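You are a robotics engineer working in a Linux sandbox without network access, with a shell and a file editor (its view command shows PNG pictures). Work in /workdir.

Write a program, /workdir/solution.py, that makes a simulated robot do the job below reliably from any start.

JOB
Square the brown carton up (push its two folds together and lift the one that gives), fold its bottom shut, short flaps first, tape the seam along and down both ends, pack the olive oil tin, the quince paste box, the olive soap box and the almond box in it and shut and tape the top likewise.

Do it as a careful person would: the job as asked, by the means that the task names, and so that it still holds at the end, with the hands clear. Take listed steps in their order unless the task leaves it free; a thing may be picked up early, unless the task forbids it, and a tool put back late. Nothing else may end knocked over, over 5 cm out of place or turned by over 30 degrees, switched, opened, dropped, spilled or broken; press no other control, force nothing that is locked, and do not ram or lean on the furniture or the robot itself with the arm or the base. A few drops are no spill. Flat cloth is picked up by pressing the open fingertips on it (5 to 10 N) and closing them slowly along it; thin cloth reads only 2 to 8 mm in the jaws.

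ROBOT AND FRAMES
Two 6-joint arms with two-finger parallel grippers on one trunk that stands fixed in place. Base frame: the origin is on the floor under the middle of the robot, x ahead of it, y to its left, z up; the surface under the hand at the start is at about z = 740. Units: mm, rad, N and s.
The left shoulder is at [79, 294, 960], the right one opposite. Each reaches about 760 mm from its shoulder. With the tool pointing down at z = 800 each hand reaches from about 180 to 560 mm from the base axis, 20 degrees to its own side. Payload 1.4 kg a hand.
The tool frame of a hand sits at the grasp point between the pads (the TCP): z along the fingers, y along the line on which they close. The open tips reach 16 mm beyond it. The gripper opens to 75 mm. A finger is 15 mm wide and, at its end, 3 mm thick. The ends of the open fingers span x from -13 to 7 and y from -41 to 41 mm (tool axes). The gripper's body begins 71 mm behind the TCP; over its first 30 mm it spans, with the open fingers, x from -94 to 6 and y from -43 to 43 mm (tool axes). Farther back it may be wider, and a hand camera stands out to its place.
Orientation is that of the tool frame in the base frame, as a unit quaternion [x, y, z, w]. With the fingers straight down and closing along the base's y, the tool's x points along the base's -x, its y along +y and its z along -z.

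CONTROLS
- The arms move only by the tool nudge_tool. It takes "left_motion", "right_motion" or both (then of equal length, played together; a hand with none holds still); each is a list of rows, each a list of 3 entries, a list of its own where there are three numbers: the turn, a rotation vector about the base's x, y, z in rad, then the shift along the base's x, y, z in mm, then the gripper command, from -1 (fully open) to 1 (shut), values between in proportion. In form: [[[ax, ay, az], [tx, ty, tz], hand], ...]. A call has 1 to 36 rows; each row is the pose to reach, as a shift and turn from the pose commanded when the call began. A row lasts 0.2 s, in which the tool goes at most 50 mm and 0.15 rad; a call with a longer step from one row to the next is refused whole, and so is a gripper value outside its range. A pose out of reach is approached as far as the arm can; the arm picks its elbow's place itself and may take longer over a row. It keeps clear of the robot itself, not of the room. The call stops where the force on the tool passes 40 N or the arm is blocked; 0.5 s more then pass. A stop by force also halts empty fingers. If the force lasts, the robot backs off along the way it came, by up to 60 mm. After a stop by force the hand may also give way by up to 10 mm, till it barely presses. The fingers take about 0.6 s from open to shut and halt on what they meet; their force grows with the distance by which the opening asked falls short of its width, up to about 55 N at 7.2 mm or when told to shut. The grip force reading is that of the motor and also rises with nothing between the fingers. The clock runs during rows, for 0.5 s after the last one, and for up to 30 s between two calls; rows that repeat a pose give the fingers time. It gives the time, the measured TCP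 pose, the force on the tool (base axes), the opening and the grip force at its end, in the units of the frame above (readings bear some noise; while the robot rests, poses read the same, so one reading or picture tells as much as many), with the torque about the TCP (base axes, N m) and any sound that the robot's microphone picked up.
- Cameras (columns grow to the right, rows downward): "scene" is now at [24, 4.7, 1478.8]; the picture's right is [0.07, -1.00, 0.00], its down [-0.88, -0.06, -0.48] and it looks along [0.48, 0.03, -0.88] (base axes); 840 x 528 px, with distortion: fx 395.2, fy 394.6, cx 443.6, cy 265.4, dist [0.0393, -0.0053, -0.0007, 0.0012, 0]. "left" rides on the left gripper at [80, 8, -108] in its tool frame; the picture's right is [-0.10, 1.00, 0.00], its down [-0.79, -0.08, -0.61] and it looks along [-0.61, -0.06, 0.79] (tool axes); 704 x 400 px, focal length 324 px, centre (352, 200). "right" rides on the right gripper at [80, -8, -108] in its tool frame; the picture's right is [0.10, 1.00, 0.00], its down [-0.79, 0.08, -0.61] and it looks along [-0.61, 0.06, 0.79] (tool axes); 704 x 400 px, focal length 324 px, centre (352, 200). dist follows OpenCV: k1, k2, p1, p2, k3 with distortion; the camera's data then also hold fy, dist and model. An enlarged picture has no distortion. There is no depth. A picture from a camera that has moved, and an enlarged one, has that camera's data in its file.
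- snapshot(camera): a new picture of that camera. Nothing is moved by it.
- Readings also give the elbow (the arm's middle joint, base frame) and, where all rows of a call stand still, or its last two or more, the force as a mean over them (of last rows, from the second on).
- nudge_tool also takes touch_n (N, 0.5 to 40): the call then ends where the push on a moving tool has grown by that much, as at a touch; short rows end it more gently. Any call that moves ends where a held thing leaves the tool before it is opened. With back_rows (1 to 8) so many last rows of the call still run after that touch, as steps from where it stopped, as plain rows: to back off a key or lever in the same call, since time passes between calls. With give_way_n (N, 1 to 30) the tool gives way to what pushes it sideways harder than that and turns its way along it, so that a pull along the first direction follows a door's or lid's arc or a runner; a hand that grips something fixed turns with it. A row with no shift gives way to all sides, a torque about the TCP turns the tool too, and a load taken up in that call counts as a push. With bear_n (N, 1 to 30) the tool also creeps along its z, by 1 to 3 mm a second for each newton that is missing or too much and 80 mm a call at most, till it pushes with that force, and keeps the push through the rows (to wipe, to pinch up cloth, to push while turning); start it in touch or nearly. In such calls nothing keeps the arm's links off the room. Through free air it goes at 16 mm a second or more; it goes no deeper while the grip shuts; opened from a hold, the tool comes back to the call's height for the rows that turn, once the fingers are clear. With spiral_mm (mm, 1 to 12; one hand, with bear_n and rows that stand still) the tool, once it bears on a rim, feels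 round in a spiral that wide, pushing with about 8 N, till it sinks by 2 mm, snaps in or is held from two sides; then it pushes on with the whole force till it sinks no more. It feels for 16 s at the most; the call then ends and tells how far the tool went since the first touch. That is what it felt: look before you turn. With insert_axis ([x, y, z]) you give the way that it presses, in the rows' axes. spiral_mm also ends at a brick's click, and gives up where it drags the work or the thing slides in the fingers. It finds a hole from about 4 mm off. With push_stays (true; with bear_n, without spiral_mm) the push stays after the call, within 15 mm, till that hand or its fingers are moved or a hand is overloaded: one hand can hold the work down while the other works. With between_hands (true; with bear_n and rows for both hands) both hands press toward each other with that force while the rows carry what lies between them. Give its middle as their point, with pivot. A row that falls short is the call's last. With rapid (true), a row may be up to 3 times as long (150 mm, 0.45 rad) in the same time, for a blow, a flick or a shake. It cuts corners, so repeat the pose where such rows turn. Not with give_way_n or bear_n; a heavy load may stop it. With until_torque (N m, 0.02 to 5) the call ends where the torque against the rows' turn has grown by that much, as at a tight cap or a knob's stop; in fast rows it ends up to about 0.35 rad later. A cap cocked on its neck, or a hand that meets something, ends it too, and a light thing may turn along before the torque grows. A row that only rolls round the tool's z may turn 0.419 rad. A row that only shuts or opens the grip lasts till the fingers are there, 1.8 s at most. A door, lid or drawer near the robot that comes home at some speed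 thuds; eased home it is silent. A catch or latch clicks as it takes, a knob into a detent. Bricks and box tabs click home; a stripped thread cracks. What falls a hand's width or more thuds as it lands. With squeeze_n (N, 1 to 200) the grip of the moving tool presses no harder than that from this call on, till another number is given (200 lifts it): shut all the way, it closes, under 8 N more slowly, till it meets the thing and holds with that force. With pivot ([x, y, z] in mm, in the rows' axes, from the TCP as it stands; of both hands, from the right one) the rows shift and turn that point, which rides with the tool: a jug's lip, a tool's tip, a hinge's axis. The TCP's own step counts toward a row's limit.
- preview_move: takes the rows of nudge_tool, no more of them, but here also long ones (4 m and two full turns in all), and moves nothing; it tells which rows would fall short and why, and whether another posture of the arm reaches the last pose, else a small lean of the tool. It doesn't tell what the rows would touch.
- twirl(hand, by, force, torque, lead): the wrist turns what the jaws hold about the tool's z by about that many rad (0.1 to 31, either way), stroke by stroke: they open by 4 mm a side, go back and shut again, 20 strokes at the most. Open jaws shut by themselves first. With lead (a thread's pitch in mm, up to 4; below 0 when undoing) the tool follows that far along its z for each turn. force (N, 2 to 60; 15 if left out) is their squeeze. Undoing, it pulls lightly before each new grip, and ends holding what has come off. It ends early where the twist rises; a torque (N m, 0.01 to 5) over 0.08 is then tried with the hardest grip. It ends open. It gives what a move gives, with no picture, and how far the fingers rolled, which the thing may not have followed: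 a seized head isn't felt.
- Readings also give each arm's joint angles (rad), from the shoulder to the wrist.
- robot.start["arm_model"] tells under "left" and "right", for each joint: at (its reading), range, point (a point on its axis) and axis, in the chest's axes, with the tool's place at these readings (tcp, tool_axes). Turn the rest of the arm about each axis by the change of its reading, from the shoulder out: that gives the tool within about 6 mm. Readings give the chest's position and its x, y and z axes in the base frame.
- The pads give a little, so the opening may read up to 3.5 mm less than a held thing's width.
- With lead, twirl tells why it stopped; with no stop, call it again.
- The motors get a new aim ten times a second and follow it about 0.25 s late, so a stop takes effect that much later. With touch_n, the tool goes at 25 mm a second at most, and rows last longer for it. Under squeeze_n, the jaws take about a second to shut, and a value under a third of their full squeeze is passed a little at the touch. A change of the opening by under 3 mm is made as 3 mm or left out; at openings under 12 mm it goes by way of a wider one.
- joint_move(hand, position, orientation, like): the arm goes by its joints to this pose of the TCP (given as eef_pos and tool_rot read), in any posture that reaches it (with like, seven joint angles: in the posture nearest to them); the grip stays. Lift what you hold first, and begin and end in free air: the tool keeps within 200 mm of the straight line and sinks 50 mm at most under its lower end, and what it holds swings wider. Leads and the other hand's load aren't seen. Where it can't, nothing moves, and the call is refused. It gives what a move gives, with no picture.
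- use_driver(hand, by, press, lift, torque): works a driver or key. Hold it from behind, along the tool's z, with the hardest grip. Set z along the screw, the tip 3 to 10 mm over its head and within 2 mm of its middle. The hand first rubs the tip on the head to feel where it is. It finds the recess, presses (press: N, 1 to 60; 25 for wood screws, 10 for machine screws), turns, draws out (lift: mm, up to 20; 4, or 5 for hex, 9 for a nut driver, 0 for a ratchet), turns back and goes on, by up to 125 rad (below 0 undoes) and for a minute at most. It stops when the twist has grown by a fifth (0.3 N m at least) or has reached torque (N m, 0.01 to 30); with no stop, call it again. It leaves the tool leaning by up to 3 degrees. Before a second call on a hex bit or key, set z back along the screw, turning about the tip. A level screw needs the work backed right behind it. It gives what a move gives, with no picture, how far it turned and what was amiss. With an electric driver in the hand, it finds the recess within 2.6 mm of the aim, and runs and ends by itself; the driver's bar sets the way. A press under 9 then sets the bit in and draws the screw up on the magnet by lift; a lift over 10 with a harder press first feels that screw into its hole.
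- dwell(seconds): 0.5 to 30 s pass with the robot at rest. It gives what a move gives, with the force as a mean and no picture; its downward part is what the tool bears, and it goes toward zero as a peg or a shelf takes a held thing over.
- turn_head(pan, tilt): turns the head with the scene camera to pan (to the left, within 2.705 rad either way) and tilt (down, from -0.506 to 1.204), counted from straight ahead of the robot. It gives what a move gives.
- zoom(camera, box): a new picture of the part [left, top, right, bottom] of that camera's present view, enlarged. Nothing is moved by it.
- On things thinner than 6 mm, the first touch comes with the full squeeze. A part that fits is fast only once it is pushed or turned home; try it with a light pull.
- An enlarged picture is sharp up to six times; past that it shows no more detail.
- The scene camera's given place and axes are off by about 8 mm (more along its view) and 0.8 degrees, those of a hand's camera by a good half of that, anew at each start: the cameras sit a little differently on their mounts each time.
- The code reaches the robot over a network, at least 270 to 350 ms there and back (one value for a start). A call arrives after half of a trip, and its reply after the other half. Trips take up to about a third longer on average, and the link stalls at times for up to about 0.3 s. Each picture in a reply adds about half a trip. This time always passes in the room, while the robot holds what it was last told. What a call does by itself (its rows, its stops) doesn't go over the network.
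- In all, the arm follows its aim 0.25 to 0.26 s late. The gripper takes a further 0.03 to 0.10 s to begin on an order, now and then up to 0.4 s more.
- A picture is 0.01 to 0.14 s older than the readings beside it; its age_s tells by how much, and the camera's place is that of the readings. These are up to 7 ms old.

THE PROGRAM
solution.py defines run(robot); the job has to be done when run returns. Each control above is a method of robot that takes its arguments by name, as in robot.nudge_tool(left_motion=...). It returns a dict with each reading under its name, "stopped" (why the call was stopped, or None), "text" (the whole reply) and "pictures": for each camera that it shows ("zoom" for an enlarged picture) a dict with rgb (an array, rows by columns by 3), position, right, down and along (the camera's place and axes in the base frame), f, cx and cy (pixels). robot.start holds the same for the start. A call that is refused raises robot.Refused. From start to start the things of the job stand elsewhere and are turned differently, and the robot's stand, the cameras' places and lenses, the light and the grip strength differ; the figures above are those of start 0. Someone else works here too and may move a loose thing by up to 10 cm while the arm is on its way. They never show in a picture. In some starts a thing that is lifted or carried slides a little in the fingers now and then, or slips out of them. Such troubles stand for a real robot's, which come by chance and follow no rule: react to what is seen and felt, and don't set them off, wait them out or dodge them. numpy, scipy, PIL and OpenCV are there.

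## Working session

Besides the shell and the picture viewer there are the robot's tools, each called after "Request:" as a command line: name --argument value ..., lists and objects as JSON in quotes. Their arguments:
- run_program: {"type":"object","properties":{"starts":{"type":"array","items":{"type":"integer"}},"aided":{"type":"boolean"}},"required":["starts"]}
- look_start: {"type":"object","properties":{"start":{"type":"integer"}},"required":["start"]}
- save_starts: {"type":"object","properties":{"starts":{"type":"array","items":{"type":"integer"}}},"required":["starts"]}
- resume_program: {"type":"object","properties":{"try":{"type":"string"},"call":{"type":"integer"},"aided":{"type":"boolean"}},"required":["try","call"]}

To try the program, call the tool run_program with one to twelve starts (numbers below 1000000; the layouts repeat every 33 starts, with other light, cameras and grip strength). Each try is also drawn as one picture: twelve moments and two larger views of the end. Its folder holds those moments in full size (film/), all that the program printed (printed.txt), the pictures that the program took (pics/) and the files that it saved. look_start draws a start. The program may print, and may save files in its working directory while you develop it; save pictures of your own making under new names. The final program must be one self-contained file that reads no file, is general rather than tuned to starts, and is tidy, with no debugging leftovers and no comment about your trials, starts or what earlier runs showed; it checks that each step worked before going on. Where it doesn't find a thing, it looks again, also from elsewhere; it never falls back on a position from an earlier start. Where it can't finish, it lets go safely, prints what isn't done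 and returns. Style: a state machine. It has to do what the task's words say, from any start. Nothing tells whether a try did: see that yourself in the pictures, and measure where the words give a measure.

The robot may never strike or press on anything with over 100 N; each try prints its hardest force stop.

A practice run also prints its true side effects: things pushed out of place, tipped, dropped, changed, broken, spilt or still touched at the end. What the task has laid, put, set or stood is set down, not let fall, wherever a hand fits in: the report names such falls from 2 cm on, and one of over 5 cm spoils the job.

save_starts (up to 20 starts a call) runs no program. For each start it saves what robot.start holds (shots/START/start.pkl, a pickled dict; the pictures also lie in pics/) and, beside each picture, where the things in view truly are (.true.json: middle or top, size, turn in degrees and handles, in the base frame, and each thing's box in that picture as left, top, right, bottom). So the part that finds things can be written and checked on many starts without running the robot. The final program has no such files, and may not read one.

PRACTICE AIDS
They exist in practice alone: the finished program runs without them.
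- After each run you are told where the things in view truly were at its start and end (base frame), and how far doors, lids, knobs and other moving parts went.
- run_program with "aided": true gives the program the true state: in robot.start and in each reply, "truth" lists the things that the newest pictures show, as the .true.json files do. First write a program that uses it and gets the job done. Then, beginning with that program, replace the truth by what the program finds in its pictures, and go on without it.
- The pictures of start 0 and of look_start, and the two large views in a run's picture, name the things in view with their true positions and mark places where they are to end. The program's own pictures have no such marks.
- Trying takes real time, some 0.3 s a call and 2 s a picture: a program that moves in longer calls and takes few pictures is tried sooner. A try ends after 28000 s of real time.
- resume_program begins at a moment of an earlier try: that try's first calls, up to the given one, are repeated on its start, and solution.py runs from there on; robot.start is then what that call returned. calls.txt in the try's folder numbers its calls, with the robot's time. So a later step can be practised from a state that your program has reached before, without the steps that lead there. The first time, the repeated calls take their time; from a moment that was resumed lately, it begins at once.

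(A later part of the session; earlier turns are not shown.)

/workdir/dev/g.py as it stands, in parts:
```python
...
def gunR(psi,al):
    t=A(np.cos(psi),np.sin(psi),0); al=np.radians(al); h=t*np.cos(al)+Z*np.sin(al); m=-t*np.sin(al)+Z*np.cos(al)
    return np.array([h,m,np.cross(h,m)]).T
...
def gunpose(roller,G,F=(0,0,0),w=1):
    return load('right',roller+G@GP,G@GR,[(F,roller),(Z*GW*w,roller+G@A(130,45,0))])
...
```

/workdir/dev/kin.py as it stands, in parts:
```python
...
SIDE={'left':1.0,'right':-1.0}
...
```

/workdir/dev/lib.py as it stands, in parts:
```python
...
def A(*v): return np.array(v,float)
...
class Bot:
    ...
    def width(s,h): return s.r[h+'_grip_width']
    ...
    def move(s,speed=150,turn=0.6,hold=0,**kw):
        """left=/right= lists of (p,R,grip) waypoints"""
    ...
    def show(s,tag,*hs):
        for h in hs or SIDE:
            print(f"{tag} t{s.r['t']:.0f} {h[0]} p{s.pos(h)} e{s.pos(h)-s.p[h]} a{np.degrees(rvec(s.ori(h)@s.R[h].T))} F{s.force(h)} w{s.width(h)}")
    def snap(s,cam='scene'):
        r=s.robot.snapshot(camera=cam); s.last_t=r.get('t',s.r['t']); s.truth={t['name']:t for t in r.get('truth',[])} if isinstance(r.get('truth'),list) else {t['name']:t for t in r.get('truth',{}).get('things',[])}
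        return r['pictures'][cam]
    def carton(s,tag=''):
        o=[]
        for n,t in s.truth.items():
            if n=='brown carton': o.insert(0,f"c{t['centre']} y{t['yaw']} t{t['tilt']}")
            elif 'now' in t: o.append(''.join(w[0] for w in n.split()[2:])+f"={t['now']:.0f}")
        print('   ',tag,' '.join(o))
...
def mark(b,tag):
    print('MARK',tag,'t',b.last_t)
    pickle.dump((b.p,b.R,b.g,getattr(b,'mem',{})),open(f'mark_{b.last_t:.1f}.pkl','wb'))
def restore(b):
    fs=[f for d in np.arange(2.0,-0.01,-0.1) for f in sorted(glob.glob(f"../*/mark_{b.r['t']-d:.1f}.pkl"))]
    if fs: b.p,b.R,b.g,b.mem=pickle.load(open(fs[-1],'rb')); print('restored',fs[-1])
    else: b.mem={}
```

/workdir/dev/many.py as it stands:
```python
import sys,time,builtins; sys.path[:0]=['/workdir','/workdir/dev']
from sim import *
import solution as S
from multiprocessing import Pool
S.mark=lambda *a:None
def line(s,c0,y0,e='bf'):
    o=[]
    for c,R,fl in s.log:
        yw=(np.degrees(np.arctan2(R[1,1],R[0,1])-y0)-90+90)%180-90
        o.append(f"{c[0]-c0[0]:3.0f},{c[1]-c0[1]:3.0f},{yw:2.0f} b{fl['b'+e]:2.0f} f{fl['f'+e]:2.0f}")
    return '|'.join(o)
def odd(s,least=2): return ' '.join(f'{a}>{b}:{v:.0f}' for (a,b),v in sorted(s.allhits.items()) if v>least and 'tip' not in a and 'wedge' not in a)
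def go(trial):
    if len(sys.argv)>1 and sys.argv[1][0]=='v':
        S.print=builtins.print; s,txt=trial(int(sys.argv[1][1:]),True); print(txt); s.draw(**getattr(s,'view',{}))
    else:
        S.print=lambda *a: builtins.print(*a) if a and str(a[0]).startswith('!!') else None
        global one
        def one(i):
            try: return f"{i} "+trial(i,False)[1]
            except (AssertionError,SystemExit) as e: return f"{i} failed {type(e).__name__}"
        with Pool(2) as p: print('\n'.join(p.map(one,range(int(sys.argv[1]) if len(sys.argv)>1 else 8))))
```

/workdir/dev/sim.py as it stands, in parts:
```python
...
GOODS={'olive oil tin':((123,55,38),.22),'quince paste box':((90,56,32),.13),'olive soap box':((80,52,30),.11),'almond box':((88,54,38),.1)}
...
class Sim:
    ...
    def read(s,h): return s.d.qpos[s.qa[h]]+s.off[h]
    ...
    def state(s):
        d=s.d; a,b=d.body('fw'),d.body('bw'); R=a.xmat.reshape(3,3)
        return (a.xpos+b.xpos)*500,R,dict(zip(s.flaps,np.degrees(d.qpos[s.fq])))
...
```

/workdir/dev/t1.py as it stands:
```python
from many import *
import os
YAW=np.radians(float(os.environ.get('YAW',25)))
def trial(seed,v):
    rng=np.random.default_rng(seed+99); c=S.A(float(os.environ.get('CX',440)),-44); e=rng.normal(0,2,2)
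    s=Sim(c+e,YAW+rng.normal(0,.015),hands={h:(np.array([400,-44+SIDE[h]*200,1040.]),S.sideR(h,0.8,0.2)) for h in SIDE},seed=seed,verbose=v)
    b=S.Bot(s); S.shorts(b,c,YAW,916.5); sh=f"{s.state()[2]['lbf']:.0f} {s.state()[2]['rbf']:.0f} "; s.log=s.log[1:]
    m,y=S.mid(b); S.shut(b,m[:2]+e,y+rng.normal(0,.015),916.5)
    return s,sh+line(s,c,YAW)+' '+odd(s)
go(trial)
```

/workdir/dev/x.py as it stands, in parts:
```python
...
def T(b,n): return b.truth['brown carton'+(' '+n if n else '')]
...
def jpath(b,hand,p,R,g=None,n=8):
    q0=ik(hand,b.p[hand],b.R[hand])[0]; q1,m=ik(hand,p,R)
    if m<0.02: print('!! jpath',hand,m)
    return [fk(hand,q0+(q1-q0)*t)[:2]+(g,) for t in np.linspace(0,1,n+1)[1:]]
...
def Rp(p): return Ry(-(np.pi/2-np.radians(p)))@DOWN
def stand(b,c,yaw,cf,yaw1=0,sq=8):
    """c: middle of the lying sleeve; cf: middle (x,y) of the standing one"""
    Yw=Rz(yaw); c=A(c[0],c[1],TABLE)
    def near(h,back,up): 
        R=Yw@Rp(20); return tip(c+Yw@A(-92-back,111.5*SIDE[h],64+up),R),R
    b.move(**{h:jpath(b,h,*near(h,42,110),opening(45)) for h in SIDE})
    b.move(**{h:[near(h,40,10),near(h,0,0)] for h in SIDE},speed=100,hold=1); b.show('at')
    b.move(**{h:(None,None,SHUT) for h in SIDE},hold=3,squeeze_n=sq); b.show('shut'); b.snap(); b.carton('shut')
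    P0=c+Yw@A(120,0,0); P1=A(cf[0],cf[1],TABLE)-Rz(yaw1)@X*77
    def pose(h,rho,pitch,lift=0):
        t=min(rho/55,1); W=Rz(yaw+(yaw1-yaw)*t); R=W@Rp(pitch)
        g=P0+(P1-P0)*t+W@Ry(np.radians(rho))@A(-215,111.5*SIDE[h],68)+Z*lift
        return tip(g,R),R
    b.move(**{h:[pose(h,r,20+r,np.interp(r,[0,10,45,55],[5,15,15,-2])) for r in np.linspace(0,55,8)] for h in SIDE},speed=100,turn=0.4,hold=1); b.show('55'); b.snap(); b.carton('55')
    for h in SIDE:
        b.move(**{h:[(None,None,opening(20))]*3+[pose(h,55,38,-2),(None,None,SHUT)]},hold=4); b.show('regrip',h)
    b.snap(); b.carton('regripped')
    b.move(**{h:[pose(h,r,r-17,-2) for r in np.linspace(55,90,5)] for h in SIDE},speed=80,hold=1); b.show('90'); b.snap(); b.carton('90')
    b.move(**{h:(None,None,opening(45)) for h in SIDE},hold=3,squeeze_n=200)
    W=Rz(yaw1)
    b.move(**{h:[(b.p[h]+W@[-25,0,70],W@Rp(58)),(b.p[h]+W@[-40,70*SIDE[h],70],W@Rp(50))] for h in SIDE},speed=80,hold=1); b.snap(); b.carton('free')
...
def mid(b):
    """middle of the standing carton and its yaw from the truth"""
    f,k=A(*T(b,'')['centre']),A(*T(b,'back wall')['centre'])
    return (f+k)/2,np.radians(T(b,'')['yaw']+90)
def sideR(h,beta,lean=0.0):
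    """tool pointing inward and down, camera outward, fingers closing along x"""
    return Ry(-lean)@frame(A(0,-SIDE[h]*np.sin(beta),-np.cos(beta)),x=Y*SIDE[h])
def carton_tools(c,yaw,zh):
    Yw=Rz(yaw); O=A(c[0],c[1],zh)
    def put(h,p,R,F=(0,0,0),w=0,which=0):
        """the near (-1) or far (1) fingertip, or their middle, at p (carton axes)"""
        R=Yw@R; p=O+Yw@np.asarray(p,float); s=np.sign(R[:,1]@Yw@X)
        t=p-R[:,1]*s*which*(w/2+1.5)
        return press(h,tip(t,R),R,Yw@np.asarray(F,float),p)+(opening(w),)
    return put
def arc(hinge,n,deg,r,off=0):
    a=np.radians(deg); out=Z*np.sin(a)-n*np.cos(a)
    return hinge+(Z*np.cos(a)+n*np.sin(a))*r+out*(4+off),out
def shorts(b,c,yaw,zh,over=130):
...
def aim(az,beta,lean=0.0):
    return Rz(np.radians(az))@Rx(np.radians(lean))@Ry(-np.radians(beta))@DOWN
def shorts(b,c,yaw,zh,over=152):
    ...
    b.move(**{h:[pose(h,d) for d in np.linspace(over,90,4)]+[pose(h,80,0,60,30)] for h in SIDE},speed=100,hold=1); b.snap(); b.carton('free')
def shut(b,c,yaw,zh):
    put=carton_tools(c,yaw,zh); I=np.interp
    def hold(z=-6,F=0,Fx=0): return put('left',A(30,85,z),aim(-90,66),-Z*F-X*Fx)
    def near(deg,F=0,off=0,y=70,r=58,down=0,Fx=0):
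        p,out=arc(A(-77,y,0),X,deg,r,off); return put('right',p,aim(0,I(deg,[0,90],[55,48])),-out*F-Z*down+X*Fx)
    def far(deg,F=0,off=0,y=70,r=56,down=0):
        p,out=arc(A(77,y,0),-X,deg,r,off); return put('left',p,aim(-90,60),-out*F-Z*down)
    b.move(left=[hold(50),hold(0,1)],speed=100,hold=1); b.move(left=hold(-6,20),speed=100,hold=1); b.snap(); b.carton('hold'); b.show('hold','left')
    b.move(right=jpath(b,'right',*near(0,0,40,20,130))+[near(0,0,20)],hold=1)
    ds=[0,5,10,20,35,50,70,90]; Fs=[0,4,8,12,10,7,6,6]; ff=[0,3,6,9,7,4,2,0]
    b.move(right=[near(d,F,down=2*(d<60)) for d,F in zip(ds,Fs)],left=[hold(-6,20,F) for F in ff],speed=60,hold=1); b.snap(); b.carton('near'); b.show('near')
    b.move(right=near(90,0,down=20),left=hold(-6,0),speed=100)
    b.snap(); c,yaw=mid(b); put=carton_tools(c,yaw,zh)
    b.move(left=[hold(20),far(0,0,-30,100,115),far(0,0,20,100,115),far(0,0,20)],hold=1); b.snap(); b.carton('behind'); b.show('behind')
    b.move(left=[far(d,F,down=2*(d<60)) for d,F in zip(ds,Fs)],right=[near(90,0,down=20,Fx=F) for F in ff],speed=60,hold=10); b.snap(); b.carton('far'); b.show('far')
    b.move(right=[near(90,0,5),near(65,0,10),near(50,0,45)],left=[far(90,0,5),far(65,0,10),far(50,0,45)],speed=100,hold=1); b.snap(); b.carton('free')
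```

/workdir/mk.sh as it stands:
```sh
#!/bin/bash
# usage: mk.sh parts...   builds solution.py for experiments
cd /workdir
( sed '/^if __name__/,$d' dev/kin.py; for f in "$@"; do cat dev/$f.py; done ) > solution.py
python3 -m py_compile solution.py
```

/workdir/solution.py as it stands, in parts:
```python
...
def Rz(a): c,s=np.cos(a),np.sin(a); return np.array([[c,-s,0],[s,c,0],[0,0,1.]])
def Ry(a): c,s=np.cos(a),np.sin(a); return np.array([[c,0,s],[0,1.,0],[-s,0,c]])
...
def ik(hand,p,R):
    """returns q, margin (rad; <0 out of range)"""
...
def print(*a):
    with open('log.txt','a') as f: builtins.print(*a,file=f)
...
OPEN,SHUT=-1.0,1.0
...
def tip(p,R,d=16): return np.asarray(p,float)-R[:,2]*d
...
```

```bash
cd /workdir; python3 - <<'P'
s=open('dev/x.py').read()
s=s[:s.index('def shut(')]+'''def shut(b,c,yaw,zh):
    put=carton_tools(c,yaw,zh); I=np.interp
    def hold(z=-6,F=0,Fx=0): return put('left',A(25,85,z),aim(-90,66),-Z*F-X*Fx-Y*F*0.1)
    def near(deg,F=0,off=0,y=80,r=60,down=0,Fx=0):
        p,out=arc(A(-77,y,0),X,deg,r,off); return put('right',p,aim(0,I(deg,[0,90],[55,48])),-out*F-Z*down+X*Fx)
    def far(deg,F=0,off=0,y=80,r=60,down=0):
        p,out=arc(A(77,y,0),-X,deg,r,off); return put('left',p,aim(-90,62,I(deg,[0,90],[-15,0])),-out*F-Z*down)
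    b.move(left=[hold(50),hold(0,1)],speed=100,hold=1); b.move(left=hold(-6,22),speed=100,hold=1); b.snap(); b.carton('hold'); b.show('hold','left')
    b.move(right=jpath(b,'right',*near(0,0,40,20,130))+[near(0,0,20)],hold=1)
    ds=[0,5,10,15,20,35,50,70,90]; Fs=[0,4,8,12,15,11,8,7,7]; ff=[0,3,6,9,9,6,4,2,0]
    b.move(right=[near(d,F) for d,F in zip(ds,Fs)],left=[hold(-6,22,F) for F in ff],speed=60,hold=1); b.snap(); b.carton('near'); b.show('near')
    b.move(right=near(90,0,down=20),left=hold(-6,0),speed=100)
    b.snap(); c,yaw=mid(b); put0=put; put1=carton_tools(c,yaw,zh); put=lambda h,*a:(put1 if h=='left' else put0)(h,*a)
    b.move(left=[hold(20),far(0,0,-30,100,115),far(0,0,20,100,115),far(0,0,20)],hold=1); b.snap(); b.carton('behind'); b.show('behind')
    b.move(left=[far(d,F) for d,F in zip(ds,Fs)],right=[near(90,0,down=20,Fx=F*.8) for F in ff],speed=60,hold=10); b.snap(); b.carton('far'); b.show('far')
    b.move(right=[near(90,0,5),near(65,0,10),near(50,0,45)],left=[far(90,0,5),far(65,0,10),far(50,0,45)],speed=100,hold=1); b.snap(); b.carton('free')
'''
open('dev/x.py','w').write(s)
P
./mk.sh head lib x g e2; YAW=20 CX=445 python3 dev/t1.py 12 | uniq
```

```text
0 95 92   2,  1, 1 b-0 f 0|  3,  3, 2 b-0 f 0| -4,  1, 0 b 0 f-2|-21, -4, 5 b-6 f-17|-41,-16, 8 b 0 f 7|-46,-14,10 b-2 f-0|-78, 39,20 b-0 f 0 l.heel0>bbf:3 l.heel1>bw:2 r.heel0>bbf:4 r.heel0>fbf:10 r.heel1>bbf:3 r.heel1>fbf:9 r.rail>bbf:4 r.rail>fbf:22 r.stalk>fbf:12 r.wrist>bbf:5
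1 85 88  -1,  1, 0 b-0 f 0|  1,  2, 1 b-0 f 0|  3,  8, 4 b-0 f90|  5,  5, 4 b 0 f90|  5,  5, 4 b 0 f90| 10,  6, 3 b23 f90|  9, 10,-1 b23 f52 
2 94 91  -3,  2, 1 b-0 f 0| -1,  5, 3 b-0 f 0| -4,  6, 1 b 0 f90| -3,  4, 1 b 0 f91| -3,  4, 1 b 0 f91|  2,  4, 1 b18 f91|  8,  9, 1 b18 f52 
3 failed AssertionError
4 94 91   0,  4, 1 b-0 f 0|  4,  7, 3 b-0 f 0| 10,  9, 6 b-0 f90| 10, 10, 6 b-0 f91| 10, 10, 6 b 0 f91| 16,  8, 5 b20 f91| 17, 10, 4 b20 f52 l.heel1>r.rail:2 l.rail>r.rail:5
5 92 90   2,  1,-2 b-0 f 0|  4,  1,-1 b-0 f 0|  5,  6, 0 b-0 f90|  6,  3, 1 b 0 f91|  6,  3, 1 b 0 f90| 11,  4, 0 b23 f91| 10,  5,-2 b23 f52 l.heel1>r.rail:3 l.rail>r.rail:13
6 91 88   2, -1, 1 b-0 f 0|  3, -1, 1 b-0 f 0|  6,  2, 2 b 0 f87|  1, -0, 0 b 0 f90|  0, -0, 0 b 0 f90|  6, -0, 0 b21 f91| 13,  3,-1 b21 f52 l.rail>r.rail:10
7 91 91   3,  1,-0 b-0 f 0|  5,  2, 1 b 0 f-0|  3,  3,-1 b-0 f90|  2,  2,-1 b 0 f90|  2,  2,-1 b 0 f90|  1,  2,-1 b90 f90|  2,  4,-1 b49 f52 l.rail>r.rail:17
8 87 88   1, -3, 0 b-0 f 0|  1, -2,-0 b-0 f 0|  8,  0, 3 b-0 f84| -3, -4,-2 b 0 f90| -3, -4,-2 b 0 f90| -2, -4,-2 b90 f90| -2, -2,-2 b49 f52 
9 84 89   6,  3, 2 b-0 f 0|  8,  5, 4 b-0 f 0| 20, 11, 7 b-0 f90| 20, 11, 7 b-0 f90| 20, 11, 7 b-0 f90| 19, 10, 7 b90 f90| 20,  8, 5 b49 f52 l.rail>r.rail:4
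10 94 92   4,  2,-1 b-0 f 0|  4,  4, 1 b-0 f 0| 16, 10, 7 b-0 f91| 18,  7, 7 b-0 f91| 18,  7, 7 b 0 f91| 17,  6, 7 b19 f91| 21, 12, 4 b19 f52 l.rail>r.rail:10
11 93 91   1, -0, 1 b-0 f 0|  3,  2, 3 b-0 f 0|-28, 75,12 b-0 f16|-32,-24, 2 b-7 f-6|-53,-28, 4 b 0 f15|-65,-29, 7 b-2 f29|-113, 61,29 b-0 f14 l.heel0>lbf:6 l.rail>bbf:6 l.rail>lbf:40 l.wrist>bbf:16 r.heel0>bbf:6 r.heel1>bbf:5 r.heel1>fbf:24 r.rail>bbf:5 r.rail>fbf:32 r.stalk>fbf:21 r.wrist>bbf:12
```

```bash
cd /workdir; cat > /tmp/r.py <<'P'
import sys; sys.path.insert(0,'/workdir')
from solution import *
import builtins; print=builtins.print
for zh in (916.5,843):
  for c in ((400,-44),(445,-44),(445,-110),(480,-80)):
    for beta in (70,80,90):
        o=[]
        for yaw in (0,15,30,45,60):
            Yw=Rz(np.radians(yaw)); ms=[]
            for s in (1,-1):
                m=9
                for deg in (0,30,60,80):
                  for back in (0,45):
                    p,out=arc(A(77*s,85+back,0),-X*s,deg,45,-4); R=Yw@Ry(-s*np.radians(deg))@aim(-90,beta)
                    m=min(m,ik('left',tip(A(*c,zh)+Yw@p,R),R)[1])
                ms.append(m)
            o.append(f'{ms[0]:5.2f}/{ms[1]:5.2f}')
        print(zh,c,beta,'  '.join(o))
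P
python3 /tmp/r.py
```

```text
916.5 (400, -44) 70  0.09/-0.62  -0.16/ 0.05  -0.29/ 0.10  -0.17/-0.18   0.12/-0.29
916.5 (400, -44) 80  0.10/-0.33  -0.18/ 0.16  -0.41/-0.16  -0.39/-0.40  -0.15/-0.40
916.5 (400, -44) 90  0.04/ 0.06  -0.20/-0.14  -0.47/-0.40  -0.60/-0.60  -0.39/-0.46
916.5 (445, -44) 70  0.21/-0.93  -0.02/ 0.04  -0.15/ 0.24  -0.11/-0.03   0.10/-0.15
916.5 (445, -44) 80  0.16/-0.58  -0.03/ 0.18  -0.23/-0.02  -0.27/-0.22  -0.12/-0.27
916.5 (445, -44) 90  0.03/ 0.04  -0.06/ 0.00  -0.28/-0.22  -0.41/-0.39  -0.31/-0.35
916.5 (445, -110) 70  0.22/-0.62   0.05/ 0.19  -0.01/ 0.22   0.07/ 0.04   0.28/-0.01
916.5 (445, -110) 80  0.23/ 0.05   0.02/ 0.25  -0.10/ 0.03  -0.08/-0.10   0.07/-0.08
916.5 (445, -110) 90  0.17/ 0.21  -0.01/ 0.05  -0.17/-0.13  -0.21/-0.21  -0.10/-0.14
916.5 (480, -80) 70  0.30/-0.37   0.10/ 0.10   0.01/ 0.31   0.04/ 0.09   0.21/ 0.00
916.5 (480, -80) 80  0.20/-0.00   0.09/ 0.26  -0.07/ 0.10  -0.09/-0.06   0.03/-0.09
916.5 (480, -80) 90  0.10/ 0.12   0.07/ 0.12  -0.11/-0.07  -0.20/-0.19  -0.13/-0.16
843 (400, -44) 70 -0.24/-0.49  -0.60/ 0.05  -0.79/-0.25  -0.63/-0.64  -0.23/-0.79
843 (400, -44) 80 -0.17/-0.18  -0.57/-0.12  -0.88/-0.55  -0.86/-0.87  -0.53/-0.87
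843 (400, -44) 90 -0.20/-0.16  -0.53/-0.45  -0.89/-0.80  -1.03/-1.03  -0.78/-0.87
843 (445, -44) 70 -0.06/-0.87  -0.37/ 0.04  -0.57/-0.06  -0.51/-0.41  -0.23/-0.58
843 (445, -44) 80 -0.01/-0.46  -0.35/ 0.06  -0.62/-0.33  -0.68/-0.62  -0.47/-0.69
843 (445, -44) 90 -0.03/-0.02  -0.33/-0.26  -0.63/-0.55  -0.80/-0.78  -0.67/-0.73
843 (445, -110) 70 -0.03/-0.49  -0.26/ 0.19  -0.35/-0.05  -0.24/-0.28   0.03/-0.34
843 (445, -110) 80  0.00/ 0.05  -0.27/ 0.03  -0.44/-0.26  -0.40/-0.43  -0.20/-0.41
843 (445, -110) 90  0.00/ 0.02  -0.26/-0.19  -0.48/-0.43  -0.54/-0.54  -0.38/-0.44
843 (480, -80) 70  0.07/-0.36  -0.18/ 0.10  -0.32/ 0.06  -0.28/-0.21  -0.06/-0.33
843 (480, -80) 80  0.11/-0.00  -0.18/ 0.15  -0.38/-0.16  -0.42/-0.38  -0.26/-0.42
843 (480, -80) 90  0.10/ 0.10  -0.17/-0.10  -0.41/-0.35  -0.52/-0.51  -0.43/-0.47
```

```bash
cd /workdir; python3 - <<'P'
s=open('dev/x.py').read()
s=s[:s.index('def shut(')]+'''def shut(b,c,yaw,zh,B=76):
    put=carton_tools(c,yaw,zh); I=np.interp
    def pinch(deg,w,F=0,Fx=0,back=0):
        p,out=arc(A(77,85+back,0),-X,deg,34,-4); return put('left',p,Ry(-np.radians(deg))@aim(-90,B),-Z*F-X*Fx-Y*F*0.08,w)
    def prod(x,y,z,F=0): return put('right',A(x,y,z),aim(70,45),-Z*F)
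    def near(deg,F=0,off=0,y=55,r=48,down=0):
        p,out=arc(A(-77,y,0),X,deg,r,off); return put('right',p,aim(0,I(deg,[0,90],[55,48])),-out*F-Z*down)
    b.move(left=jpath(b,'left',*pinch(0,50,back=65)),right=jpath(b,'right',*prod(-20,-62,45)),hold=1)
    b.move(left=pinch(0,50),right=prod(-20,-62,20),speed=80,hold=1)
    b.move(left=pinch(0,0),hold=4,squeeze_n=40)
    b.move(left=pinch(0,0,7),right=prod(-20,-62,-12,2),speed=80,hold=1); b.snap(); b.carton('pinch'); b.show('pinch')
    b.move(left=[pinch(d,0,7) for d in np.linspace(0,84,8)[1:]]+[pinch(84,0,16)],speed=80,turn=0.5,hold=1); b.snap(); b.carton('rolled'); b.show('rolled','left')
    b.move(right=[prod(-20,-70,60),near(0,0,0,-60,140),near(0,0,50,-20,130),near(0,0,35,20,70),near(0,0,25)],hold=1)
    ds=[0,5,10,15,20,35,50,65]; Fs=[0,4,8,12,15,11,8,6]; ff=[0,3,6,9,9,6,4,2]
    b.move(right=[near(d,F) for d,F in zip(ds,Fs)],left=[pinch(84,0,16,F) for F in ff],speed=60,hold=10); b.snap(); b.carton('near'); b.show('near')
    b.move(right=[near(60,0,0),near(40,0,5),near(30,0,45)],left=[pinch(84,0,6),pinch(60,0,4),pinch(46,0,1)],speed=100,hold=1)
    b.move(left=pinch(46,30),hold=3,squeeze_n=200); b.move(left=pinch(46,30,back=60),hold=1); b.snap(); b.carton('free')
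def astride(b,c,yaw,zh,y=70,F=14):
    put=carton_tools(c,yaw,zh)
    def at(x,z,F=0): return put('left',A(x,y,z),aim(-90,50),-Z*F,75)
    b.move(left=jpath(b,'left',*at(-5,90)),hold=1)
    b.move(left=[at(-5,45),at(0,8,6),at(0,4,F)],speed=80,hold=1); b.snap(); b.carton('astride'); b.show('astride','left')
'''
open('dev/x.py','w').write(s)
P
cat > dev/t1.py <<'P'
from many import *
import os
E=lambda k,d: float(os.environ.get(k,d))
YAW=np.radians(E('YAW',0)); TOP=E('TOP',0)
def trial(seed,v):
    rng=np.random.default_rng(seed+99); c=S.A(E('CX',470),E('CY',-80)); e=rng.normal(0,2,2); W=Rz(YAW)[:2,:2]
    goods={n:(*(c+e+W@p),YAW+np.pi/2,748+GOODS[n][0][2]/2) for n,p in zip(GOODS,[(35,-45),(-35,55),(35,64),(-35,-55)])} if TOP else {}
    s=Sim(c+e,YAW+rng.normal(0,.015),hands={h:(np.array([400,c[1]+SIDE[h]*200,1040.]),S.sideR(h,0.8,0.2)) for h in SIDE},seed=seed,verbose=v,up='top' if TOP else 'bottom',taped=('bf',) if TOP else (),goods=goods)
    zh=843 if TOP else 916.5; k='tf' if TOP else 'bf'
    b=S.Bot(s); S.shorts(b,c,YAW,zh); sh=f"{s.state()[2]['l'+k]:.0f} {s.state()[2]['r'+k]:.0f} "; s.log=s.log[1:]
    def look():
        m,R,_=s.state(); return m[:2]+rng.normal(0,2,2),(np.arctan2(R[1,1],R[0,1]))%np.pi-np.pi/2+rng.normal(0,.015)
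    S.shut(b,*look(),zh,E('B',76)); S.astride(b,*look(),zh)
    return s,sh+line(s,c,YAW,k)+' '+odd(s)
go(trial)
P
./mk.sh head lib x g e2; python3 dev/t1.py 10 | uniq; TOP=1 python3 dev/t1.py 8 | uniq
```

```text
0 94 92   1,  1,-0 b-0 f 0|  3,  3, 2 b-1 f 1|  5,  5, 2 b79 f 0|  4,  2, 1 b80 f60|  2, -3, 1 b45 f29|  2, -4, 1 b90 f90 r.rail>fbf:13
1 87 87  -2,  1, 0 b-0 f 0|  2,  2, 1 b 2 f 2|  3,  3, 1 b80 f 2|  3,  1,-0 b81 f58|  3, -1,-0 b46 f27|  6, -3,-1 b82 f85 r.rail>fbf:9
2 94 91  -1,  3, 0 b-0 f 0|  3,  7, 1 b 1 f 3|  6, 10, 2 b81 f 1|  6,  8, 1 b81 f60|  4,  2, 0 b46 f28|-10,  1, 1 b63 f90 r.rail>fbf:11
3 90 91   3,  1, 0 b-0 f 0| -3,  3, 1 b-0 f-0| -2,  3, 1 b80 f-0|  4,  2, 1 b81 f58|  1, -1, 1 b45 f27|  4, -2, 0 b85 f55 r.rail>fbf:6
4 94 91   2,  4, 1 b-0 f 0| -1,  7,-0 b-1 f 3|  2,  8, 1 b80 f 1|  4,  7, 1 b80 f63|  2,  4,-0 b45 f30| 20,  1,-3 b90 f37 r.rail>fbf:12
5 92 89   2, -0,-4 b-0 f 0|  6,  5,-2 b-1 f-0|-11,  7,-3 b74 f-0|-12,  1,-6 b80 f72|-19, -4,-3 b44 f36|-22, -6,-3 b79 f85 r.rail>fbf:20
6 91 88   0, -2, 1 b-0 f 0| -3,  1, 2 b-0 f 0| -4,  2, 1 b80 f 0|  1,  1, 2 b80 f56| -3, -4, 2 b45 f26|  0, -4, 2 b83 f53 r.rail>fbf:13
7 93 90   2, -1,-0 b-0 f 0|  8,  2,-1 b 1 f 3| 10,  4,-0 b81 f 1|  6, -0,-2 b82 f50|  2,  1,-1 b46 f22|  1, -0,-2 b90 f16 r.rail>fbf:9
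8 88 87   2, -2,-0 b-0 f 0| 10, -0, 1 b 1 f 3| 12,  2, 2 b80 f 2| 15,  1, 2 b80 f52| 10, -3, 1 b45 f23|  9, -2,-0 b89 f16 r.rail>fbf:13
9 85 89   8,  3, 1 b-0 f 0| 13,  3, 3 b 1 f 2| 14,  6, 4 b80 f 1| 17,  5, 4 b81 f50| 14,  1, 3 b46 f22|  3,  1, 4 b90 f18 r.rail>fbf:10
0 83 79   1, -1, 0 b 0 f-0|  4,  0, 2 b 3 f-0|  5,  2, 2 b 3 f80|  7, -1, 3 b59 f81|  8, -2, 2 b28 f45|  8, -2, 2 b90 f90 r.rail>btf:9
1 83 78  -2,  1, 1 b 0 f-0| -1,  0, 1 b 4 f 2| -0,  1, 1 b 4 f81|  1, -1,-0 b62 f82|  2, -1,-0 b30 f45|  2, -1,-0 b87 f80 r.rail>btf:11
2 83 79  -1, -4, 0 b 0 f-0|  1, -4, 0 b 4 f 1|  1, -1, 1 b 4 f81|  3, -4, 1 b64 f82| 10, -4, 2 b31 f45| 10, -4, 2 b90 f88 r.rail>btf:17
3 83 79   2,  4, 1 b 0 f-0| -1,  5, 2 b 5 f-0|  0,  7, 2 b 5 f80|  3,  4, 2 b61 f81|  5,  4, 2 b29 f45|  5,  4, 2 b68 f84 r.rail>btf:13
4 83 79   2, -2, 1 b 0 f-0|  2, -1,-0 b 4 f-1|  3,  3, 0 b 4 f80|  6, -0, 1 b61 f81|  7, -1, 0 b29 f45|  7, -0, 0 b89 f90 r.rail>btf:12
5 83 78   1,  1,-1 b 0 f-0|  1,  2,-0 b 5 f-0|  2,  5, 0 b 4 f80|  6,  2, 1 b57 f81|  8,  2, 0 b27 f45| -6, 11, 7 b90 f45 r.rail>btf:12
6 83 78   0,  2, 2 b 0 f-0| -1,  3, 2 b 4 f 0| -0,  6, 2 b 4 f81|  4,  3, 4 b56 f81|  7,  2, 3 b26 f45|  7,  2, 3 b71 f80 r.rail>btf:11
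7 83 79   2,  1, 0 b 0 f-0| 12,  7, 0 b 1 f 1| 12, 10, 0 b 1 f81| 13,  7, 1 b47 f81| 14,  6, 1 b21 f46| 11,  9, 3 b23 f46 r.rail>btf:10
```

```bash
cd /workdir; python3 - <<'P'
s=open('dev/x.py').read()
s=s.replace("def prod(x,y,z,F=0): return put('right',A(x,y,z),aim(70,45),-Z*F)","def prod(x,y,z,F=0): return put('right',A(x,y,z),aim(80,55),-Z*F)")
a=s.index("    b.move(right=[near(60,0,0)"); z=s.index("def astride")
s=s[:a]+'''    b.move(right=near(65,0,down=6),left=[pinch(84,0,6),pinch(60,0,4),pinch(46,0,1)],speed=100,hold=1)
    b.move(left=pinch(46,30),hold=3,squeeze_n=200); b.move(left=pinch(46,30,back=60),right=near(90,0,down=10,y=40),hold=8); b.snap(); b.carton('out')
    b.move(right=[near(90,0,0),near(60,0,5),near(45,0,55)],speed=100,hold=1); b.snap(); b.carton('free')
'''+s[z:]
open('dev/x.py','w').write(s)
s=open('dev/g.py').read().replace('GW=3.0','GW=4.3')
s+='''def tape_tools(c,yaw,zt):
    Yw=Rz(yaw); O=A(c[0],c[1],zt)
    def at(y,z,al,F=(0,0,0),x=0): return gunpose(O+Yw@A(x,y,z),gunR(yaw+np.pi/2,al),Yw@A(*F))+(SHUT,)
    return at
'''
open('dev/g.py','w').write(s)
P
./mk.sh head lib x g e2; python3 dev/t1.py 8 | uniq; TOP=1 python3 dev/t1.py 6 | uniq
cat > dev/scan.py <<'P'
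import sys,os,numpy as np,builtins
sys.path.insert(0,'/workdir'); os.chdir('/tmp')
import solution as S
from solution import A,Rz,SIDE,Ro,Z,X,Y
S.print=lambda *a:None
class Rec(S.Bot):
    """records the least joint margin of the waypoints"""
    def __init__(s): s.m={h:9 for h in SIDE}; s.p={h:A(350,SIDE[h]*200,1000) for h in SIDE}; s.R={h:S.Rp(60) for h in SIDE}; s.g={h:0 for h in SIDE}; s.mem={}
    def move(s,**k):
        for h in SIDE:
            if h in k:
                for w in ([k[h]] if isinstance(k[h],tuple) else k[h]):
                    w=tuple(w)+(None,None)
                    if w[0] is not None: s.p[h]=w[0]
                    if w[1] is not None: s.R[h]=w[1]
                    s.m[h]=min(s.m[h],S.ik(h,s.p[h],s.R[h])[1])
    def show(s,*a):pass
    snap=carton=show
def margin(f,*a):
    b=Rec()
    try: f(b,*a)
    except (AssertionError,TypeError): return '   out   '
    return '/'.join(f'{100*b.m[h]:4.0f}' if b.m[h]<9 else '    ' for h in SIDE)
P
cat > /tmp/r.py <<'P'
import sys; sys.path.insert(0,'/workdir/dev')
from scan import *
def tape(b,c,yaw,zt):
    at=S.tape_tools(c,yaw,zt)
    b.move(right=[at(-150,-55,80),at(-126,-55,80,(0,6,0)),at(-126,0,70,(0,6,0)),at(-100,12,50,(0,4,-8)),at(100,12,50,(0,4,-8)),at(126,0,35,(0,-6,0)),at(126,-55,30,(0,-6,0)),at(126,-55,65,(0,-6,0))])
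print('            stand     shorts     shut     astride    tape   |  shorts     shut     astride    tape')
for yaw in (0,10,20):
  for c in ((440,-80),(440,-130),(440,-180),(480,-80),(480,-130),(480,-180)):
    a=np.radians(yaw); c=A(*c)
    print(yaw,c,margin(S.stand,A(480,-67),0,c,a),*[' '.join([margin(f,c,a,z) for f in (S.shorts,S.shut,S.astride,tape)])+' |' for z in (916.5,843)])
P
python3 /tmp/r.py
```

```text
0 94 92   1,  1,-0 b-0 f 0|  3,  0, 2 b-1 f 0|  1,  1, 1 b80 f 0|  1, -2, 1 b80 f66|  0, -3, 1 b45 f90| 10,  1, 1 b45 f48| 12,  1, 1 b90 f90 
1 87 87  -2,  1, 0 b-0 f 0|  2,  2, 1 b 2 f-0|  1,  2, 0 b81 f-0|  3,  0,-0 b82 f58|  2, -0,-0 b46 f90|  7,  2,-1 b46 f48|  7,  2,-1 b83 f90 
2 94 91  -1,  3, 0 b-0 f 0|  2,  7, 0 b 1 f 0|  2,  8, 0 b81 f-0|  4,  6,-0 b82 f63|  5,  5, 0 b46 f90| 13,  7,-0 b46 f48| 14,  7,-1 b89 f90 
3 failed AssertionError
4 94 91   2,  4, 1 b-0 f 0| -2,  7,-0 b-2 f 0| -0,  8,-0 b80 f 0|  3,  6, 1 b80 f64|  3,  5, 0 b45 f90| 12,  7, 1 b45 f48| 16,  6, 0 b90 f81 
5 92 89   2, -0,-4 b-0 f 0|  1, -5,-2 b-2 f-0|-16, -1,-1 b75 f 0|-13, -7,-3 b80 f74| -5, -7,-3 b44 f90|  3, -3,-5 b44 f48|  2, -3,-4 b87 f89 r.heel1>bbf:3
6 91 88   0, -2, 1 b-0 f 0| -4, -1, 2 b-0 f 0| -4, -0, 2 b80 f-0|  1, -2, 2 b80 f57|  1, -2, 2 b45 f90| 13,  2, 1 b45 f48| 13,  2, 1 b89 f89 
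7 93 90   2, -1,-0 b-0 f 0|  7,  2,-1 b 1 f 1|  8,  3,-1 b82 f 0| 13,  2, 1 b82 f43| 34,  5, 1 b46 f18| 38, 10,-0 b46 f18| 39, 10,-2 b90 f12 r.rail>fbf:5
0 83 79   1, -1, 0 b 0 f-0|  4,  0, 2 b 0 f-0|  5,  1, 2 b-0 f80|  6, -2, 3 b59 f81|  7, -3, 2 b90 f45|  8, -2, 2 b48 f45|  8, -2, 2 b90 f90 
1 83 78  -2,  1, 1 b 0 f-0| -1,  0, 1 b-0 f 2| -0, -0, 1 b 0 f81|  0, -2, 0 b62 f82|  1, -2,-0 b90 f46|  1, -2,-0 b48 f46|  1, -3,-0 b90 f83 
2 83 79  -1, -4, 0 b 0 f-0|  1, -4, 0 b 0 f 1|  1, -4, 1 b-0 f81|  3, -6, 1 b65 f82| 14, -2, 2 b90 f46| 18, -1, 1 b47 f46| 18, -1, 1 b90 f88 
3 83 79   2,  4, 1 b 0 f-0| -1,  4, 2 b 0 f-0| -1,  4, 2 b-0 f80|  2,  2, 2 b62 f81|  3,  2, 2 b90 f46|  4,  2, 2 b48 f45|  4,  2, 2 b88 f88 
4 83 79   2, -2, 1 b 0 f-0|  2, -1,-0 b 1 f-1|  2, -0,-0 b 0 f80|  5, -2, 1 b63 f81|  7, -2, 1 b90 f46|  8, -2, 1 b48 f45|  8, -2, 1 b86 f90 r.rail>btf:6
5 83 78   1,  1,-1 b 0 f-0|  1,  2,-0 b 0 f-0|  1,  1,-0 b-0 f80|  4, -1, 1 b58 f81|  5, -1, 0 b90 f46|  5, -1, 0 b47 f45|  5, -1, 0 b89 f88 
            stand     shorts     shut     astride    tape   |  shorts     shut     astride    tape
0 [440. -80.]   27/   3   35/  57   25/  62   61/        out    |   61/  73    9/  62   68/        out    |
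0 [ 440. -130.]    6/   3   23/  49   31/  47   65/         /   6 |   51/  71   16/  57   69/         /   6 |
0 [ 440. -180.]  -27/   3    out      38/  24   63/         /  10 |   29/  66   25/  43   69/         /  10 |
0 [480. -80.]   10/   3   15/  51   24/  62   47/        out    |   47/  73   22/  62   67/        out    |
0 [ 480. -130.]  -22/   3    out      30/  43   47/         /  11 |   29/  71   28/  59   67/         /  12 |
0 [ 480. -180.]  -52/   3    out      36/  21    out        /  16 |    out      36/  46   67/         /  16 |
10 [440. -80.]   25/   3   45/  42   20/  36   68/         /  12 |   69/  70   -4/  57   71/         /  12 |
10 [ 440. -130.]    7/   3   34/  33   28/  14   68/         /  15 |   59/  62    5/  36   72/         /  15 |
10 [ 440. -180.]  -22/   3    5/  23   36/  -6   68/         /  19 |   43/  52   16/  14   71/         /  19 |
10 [480. -80.]   13/   3   31/  33   31/  27   67/         /  19 |   57/  62    9/  54   70/         /  19 |
10 [ 480. -130.]  -15/   3   11/  25   37/   7   67/         /  22 |   44/  55   17/  34   70/         /  22 |
10 [ 480. -180.]  -46/   3    out      45/ -15   65/         /  27 |    out      27/  14   70/         /  27 |
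20 [440. -80.]    8/   3   51/  23   13/   0   70/         /  23 |   75/  53  -14/  28   73/         /  23 |
20 [ 440. -130.]  -21/   3   41/  15   22/ -18   70/         /  25 |   66/  44   -3/   9   73/         /  25 |
20 [ 440. -180.]  -35/   3   22/   4   31/ -36   70/         /  28 |   51/  34   10/  -9   73/         /  28 |
20 [480. -80.]    4/   3   40/   9   23/ -16   69/         /  30 |   65/  42   -1/  15   72/         /  30 |
20 [ 480. -130.]  -17/   3   25/   0   31/ -36   69/         /  33 |   53/  34    9/  -3   72/         /  33 |
20 [ 480. -180.]  -51/   3    out      39/ -65   68/         /  37 |   22/  24   20/ -22   72/         /  37 |
```

```bash
cd /workdir; cat dev/e4.py; cat > dev/e2.py <<'P'
def run(robot):
    b=Bot(robot); restore(b); b.snap()
    b.move(right=(b.p['right']+[0,-60,60],),left=(b.p['left']+[0,0,100],))
    b.want=(A(470,-80),np.radians(10))
    stand(b,A(487,-67),np.radians(-3),*b.want); c,yaw=mid(b); mark(b,'stood')
    shorts(b,c,yaw,916.5); c,yaw=mid(b); mark(b,'shorts')
    shut(b,c,yaw,916.5); c,yaw=mid(b); mark(b,'shut')
    astride(b,c,yaw,916.5); mark(b,'astride')
P
./mk.sh head lib x g e2; python3 dev/dry.py 022_start24/mark_72.2.pkl
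```

```text
def run(robot):
    b=Bot(robot)
    robot.turn_head(pan=0,tilt=0.75)
    p=robot.snapshot(camera='scene')['pictures']['scene']
    a=np.array(p['along']); r=np.array(p['right']); d=np.array(p['down'])
    for k,(R,w) in enumerate([(frame(-Y,x=-A(*a)),75),(frame(-Y,x=-A(*a)),0),(frame(-Y,y=-A(*a)),0)]):
        q=A(330,60,1130)
        print(k,ik('left',q,R))
        if ik('left',q,R)[1]<0: R=R@Rz(np.pi); print(ik('left',q,R))
        b.jump('left',q,R); b.move(left=(None,None,opening(w)),hold=5)
        p=b.snap(); z=zoomat(robot,'scene',p,q-R[:,2]*90,330)['pictures']['zoom']
        pickle.dump((z,b.pos('left'),b.ori('left')),open(f'z{k}.pkl','wb'))
```

Request:
resume_program --try "022_start24" --call 30 --aided true

```text
start 24: the program ran to its end; ended at 176 s after 40 calls; force stops 0; side effects: none; picture: runs/052_start24/film.png
truly, at the start (base frame, mm): brown carton middle [476.0, -173.0, 742.0], turned -91.0 degrees; olive oil tin middle [433.0, 90.0, 759.0], turned -55.0 degrees; brown carton inside top [431.0, -172.0, 818.0], turned -91.0 degrees; quince paste box middle [453.0, 250.0, 756.0], turned -12.0 degrees; olive soap box middle [578.0, 66.0, 755.0], turned 79.0 degrees; almond box middle [581.0, 227.0, 759.0], turned -165.0 degrees; brown carton left bottom flap middle [391.0, -136.0, 748.0], turned to 0.0 degrees (shut 90.0, open 0.0); brown carton front bottom flap middle [387.0, -171.0, 742.0], turned to 0.0 degrees (shut 90.0, open 0.0); brown carton left wall middle [476.0, -137.0, 748.0], turned to 2.0 degrees (shut 90.0, open 0.0); brown carton back bottom flap middle [385.0, -321.0, 751.0], turned to 0.0 degrees (shut 90.0, open 0.0); brown carton back wall middle [474.0, -322.0, 751.0],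 turned to 178.0 degrees (shut 90.0, open 0.0); brown carton left top flap middle [561.0, -138.0, 748.0], turned to 0.0 degrees (shut 90.0, open 0.0); brown carton front top flap middle [565.0, -174.0, 742.0], turned to 0.0 degrees (shut 90.0, open 0.0); brown carton back top flap middle [563.0, -323.0, 751.0], turned to 0.0 degrees (shut 90.0, open 0.0); green tape gun middle [520.0, -512.0, 769.0], turned 15.0 degrees
truly, at the end (base frame, mm): brown carton middle [485.0, -80.0, 742.0], turned -77.0 degrees; olive oil tin middle [346.0, 324.0, 759.0], turned -56.0 degrees; brown carton inside top [441.0, -90.0, 818.0], turned -77.0 degrees; quince paste box middle [453.0, 250.0, 756.0], turned -12.0 degrees; olive soap box middle [601.0, 222.0, 755.0], turned 41.0 degrees; almond box middle [595.0, 291.0, 759.0], turned -165.0 degrees; brown carton left wall middle [471.0, -22.0, 799.0], turned to 46.4 degrees (shut 90.0, open 0.0); brown carton left bottom flap middle [389.0, -41.0, 799.0], turned to 0.8 degrees (shut 90.0, open 0.0); brown carton left top flap middle [554.0, -3.0, 799.0], turned to 0.0 degrees (shut 90.0, open 0.0); brown carton front bottom flap middle [398.0, -100.0, 742.0], turned to 0.8 degrees (shut 90.0, open 0.0); brown carton front top flap middle [571.0, -60.0, 742.0], turned to 0.6 degrees (shut 90.0, open 0.0); brown carton back wall middle [508.0, -181.0, 854.0], turned to 133.6 degrees (shut 90.0, open 0.0); brown carton back bottom flap middle [422.0, -201.0, 850.0], turned to 6.1 degrees (shut 90.0, open 0.0); brown carton back top flap middle [595.0, -161.0, 854.0], turned to 0.0 degrees (shut 90.0, open 0.0); brown carton right bottom flap middle [439.0, -259.0, 796.0], turned to -2.0 degrees (shut 90.0, open 0.0); leaflet middle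 [803.0, -86.0, 873.0], turned -89.0 degrees
truly, parts that move: brown carton left bottom flap turns from 90 (shut) to 0 (open) degrees: 0 at the start, 0 to 1.1 on the way, 0.8 at the end; brown carton front bottom flap turns from 90 (shut) to 0 (open) degrees: 0 at the start, 0 to 1.1 on the way, 0.8 at the end; brown carton left wall turns from 90 (shut) to 0 (open) degrees: 2 at the start, 2 to 135 on the way, 46.4 at the end; brown carton back bottom flap turns from 90 (shut) to 0 (open) degrees: 0 at the start, 0 to 8.1 on the way, 6.1 at the end; brown carton back wall turns from 90 (shut) to 0 (open) degrees: 178 at the start, 45 to 178 on the way, 133.6 at the end; brown carton left top flap turns from 90 (shut) to 0 (open) degrees: 0 at the start, 0 to 0 on the way, 0 at the end; brown carton front top flap turns from 90 (shut) to 0 (open) degrees: 0 at the start, 0 to 0.6 on the way, 0.6 at the end; brown carton back top flap turns from 90 (shut) to 0 (open) degrees: 0 at the start, 0 to 0 on the way, 0 at the end
```

```bash
cd /workdir; ./lg; ./cm 10 5 300 50 580 290 1.0
```

```text
/workdir/runs/052_start24
restored ../022_start24/mark_72.2.pkl
at t82 l p[384.4  51.  813.4] e[-1.5  1.1  3.9] a[-0.2 -0.3 -0.3] F[-0.7  1.5  2.1] w44.6
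at t82 r p[ 377.9 -172.7  817.2] e[3.6 0.  7.7] a[ 0.1 -0.9 -0.2] F[-2.  -0.2  1.8] w44.6
shut t87 l p[384.6  51.  813.5] e[-1.3  1.1  4. ] a[-0.3 -0.3 -0.3] F[-1.4  0.5  1.2] w0.0
shut t87 r p[ 378.6 -172.2  816.6] e[4.3 0.5 7.1] a[ 0.3 -0.8  0.1] F[-0.9 -0.3  0.5] w0.0
    shut c[511.0, -56.0, 742.0] y-80.0 t0 lbf=1 rbf=-1 lw=78 bbf=8 fbf=1 bw=102 ltf=0 ftf=0 btf=0
55 t91 l p[304.    5.1 972.6] e[-0.1  1.1  4. ] a[-0.6 -0.6 -0.4] F[-2.4  2.6 -1.6] w0.0
55 t91 r p[ 345.7 -214.4  975.1] e[2.8 1.2 6.5] a[ 0.  -1.3 -0.4] F[-2.7  0.2 -2.7] w0.0
    55 c[511.0, -56.0, 742.0] y-80.0 t0 bbf=8 lbf=1 rbf=-1 bw=102 lw=78 fbf=1 btf=0 ltf=0 ftf=0
regrip t97 l p[297.    3.2 962.9] e[ 1.2  0.7 -0.1] a[ 0.3  0.2 -0.1] F[ 0.5 -2.1  0.4] w0.0
regrip t102 r p[ 338.9 -215.4  970.6] e[4.4 1.7 7.6] a[ 0.5 -0.8 -0.1] F[-0.2 -0.   0.1] w0.0
    regripped c[511.0, -56.0, 742.0] y-80.0 t0 bbf=8 lbf=1 rbf=-1 bw=102 lw=78 fbf=1 btf=0 ltf=0 ftf=0
90 t106 l p[436.9  27.1 974.8] e[-0.3 -0.3  6.5] a[-0.9 -0.6  0.2] F[-3.9  2.2 -1.9] w0.0
90 t106 r p[ 479.2 -190.5  978.3] e[ 3.3  1.7 10. ] a[ 0.2 -1.5 -0.4] F[-1.2  0.  -0.3] w0.0
    90 c[511.0, -56.0, 742.0] y-80.0 t0 bbf=8 bw=102 lbf=1 rbf=-1 lw=78 btf=0 ltf=0 fbf=1 ftf=0
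    free c[511.0, -56.0, 742.0] y-80.0 t0 bbf=8 lbf=1 rbf=-1 bw=102 lw=78 btf=0 ltf=0 fbf=1 ftf=0
MARK stood t 112.5
    over c[511.0, -56.0, 742.0] y-80.0 t0 bw=123 lw=57 bbf=8 lbf=1 rbf=-2 btf=0 ltf=0 fbf=1 ftf=0
over t124 l p[485.9  54.4 873.7] e[ 0.7 -1.3  0.1] a[-0.7  0.5  0.2] F[ 2.3 -1.5  0.2] w0.0
over t124 r p[ 528.5 -194.6  890. ] e[ 0.9  1.8 11.5] a[ 1.1 -0.1 -0.6] F[-4.1 -0.9 -0.5] w0.0
    free c[511.0, -56.0, 742.0] y-80.0 t0 bw=123 btf=0 bbf=8 lw=57 lbf=1 ltf=0 rbf=-2 fbf=1 ftf=0
MARK shorts t 127.9
    pinch c[511.0, -56.0, 742.0] y-80.0 t0 bw=123 bbf=8 ltf=0 lw=57 btf=0 rbf=-2 ftf=0 lbf=1 fbf=1
pinch t138 l p[564.9  24.9 912.6] e[ 2.8  1.7 11.5] a[-0.9 -0.8 -0.6] F[2.5 0.2 0.9] w0.0
pinch t138 r p[ 512.3 -173.8  915.5] e[ 5.5  3.7 10.9] a[ 1.3 -0.3  0.2] F[ 1.6  0.2 -0.2] w0.0
    rolled c[511.0, -56.0, 742.0] y-80.0 t0 lw=37 bw=143 ltf=0 lbf=1 bbf=7 ftf=0 btf=0 fbf=1 rbf=-4
rolled t144 l p[496.1  26.1 791.5] e[17.8 -4.  30.5] a[-1.9 -5.7 -0.3] F[-0.6  0.9  3.1] w0.0
    near c[482.0, -81.0, 742.0] y-76.0 t1 lw=31 ltf=0 lbf=1 ftf=1 fbf=1 bw=149 bbf=6 btf=0 rbf=-3
near t156 l p[471.3  12.9 781.7] e[  1.8 -10.5  21.2] a[-2.  -2.7 -2.7] F[-2.1 -0.1  3.3] w0.0
near t156 r p[454.8 -59.5 933.6] e[2.9 0.3 8.9] a[ 0.5 -1.2 -0.2] F[-2.7 -1.8 -0.7] w0.0
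    out c[485.0, -80.0, 742.0] y-77.0 t0 lbf=1 lw=46 bbf=6 bw=134 fbf=1 ltf=0 btf=0 rbf=-2 ftf=1
    free c[485.0, -80.0, 742.0] y-77.0 t0 ltf=0 lw=46 lbf=1 bbf=6 bw=134 ftf=1 btf=0 fbf=1 rbf=-2
MARK shut t 168.4
    astride c[485.0, -80.0, 742.0] y-77.0 t0 lw=46 lbf=1 ltf=0 fbf=1 ftf=1 bw=134 bbf=6 btf=0 rbf=-2
astride t176 l p[436.5  -6.7 851.8] e[ 3.1 -0.3  7.8] a[-1.3  0.1  0.2] F[0.1 0.1 0.5] w74.9
MARK astride t 175.7
```

View /workdir/m.png

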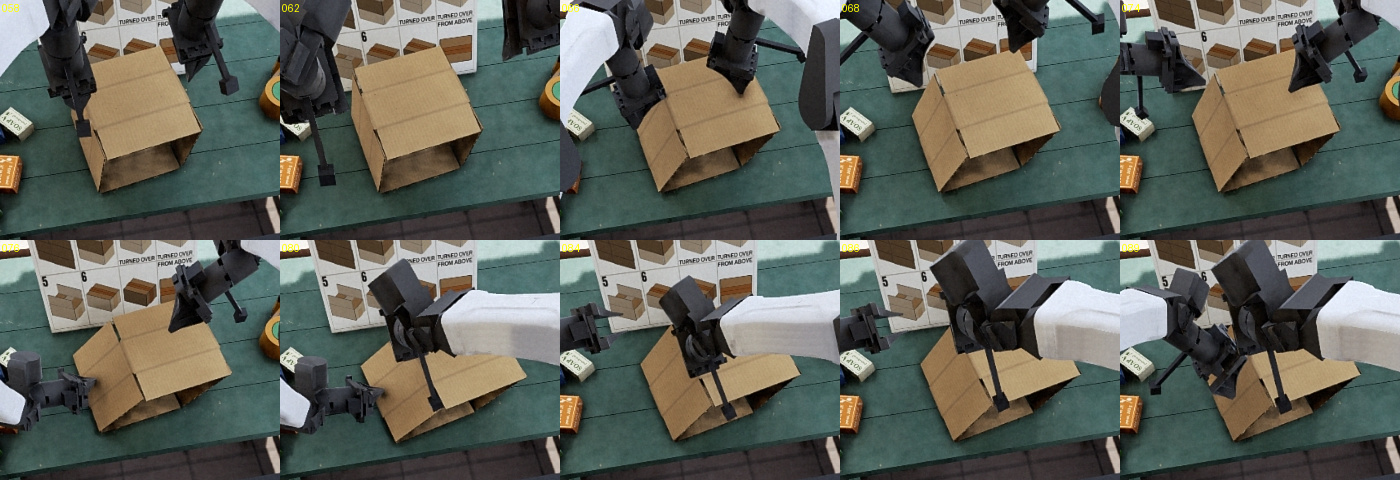

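```bash
cd /workdir; python3 - <<'P'
s=open('dev/x.py').read()
s=s.replace("b.show('shut'); b.snap(); b.carton('shut')\n    P0","b.show('shut'); b.snap(); b.carton('shut')\n    if min(b.width(h) for h in SIDE)<1.5: raise SystemExit('missed')\n    P0")
open('dev/x.py','w').write(s)
s=open('dev/e2.py').read()
s=s.replace("stand(b,A(487,-67),np.radians(-3),*b.want)","b.carton(); stand(b,A(*T(b,'')['centre'])-X*4,np.radians(T(b,'')['yaw']+90),*b.want)")
open('dev/e2.py','w').write(s)
P
./mk.sh head lib x g e2
```

```text
(no output)
```

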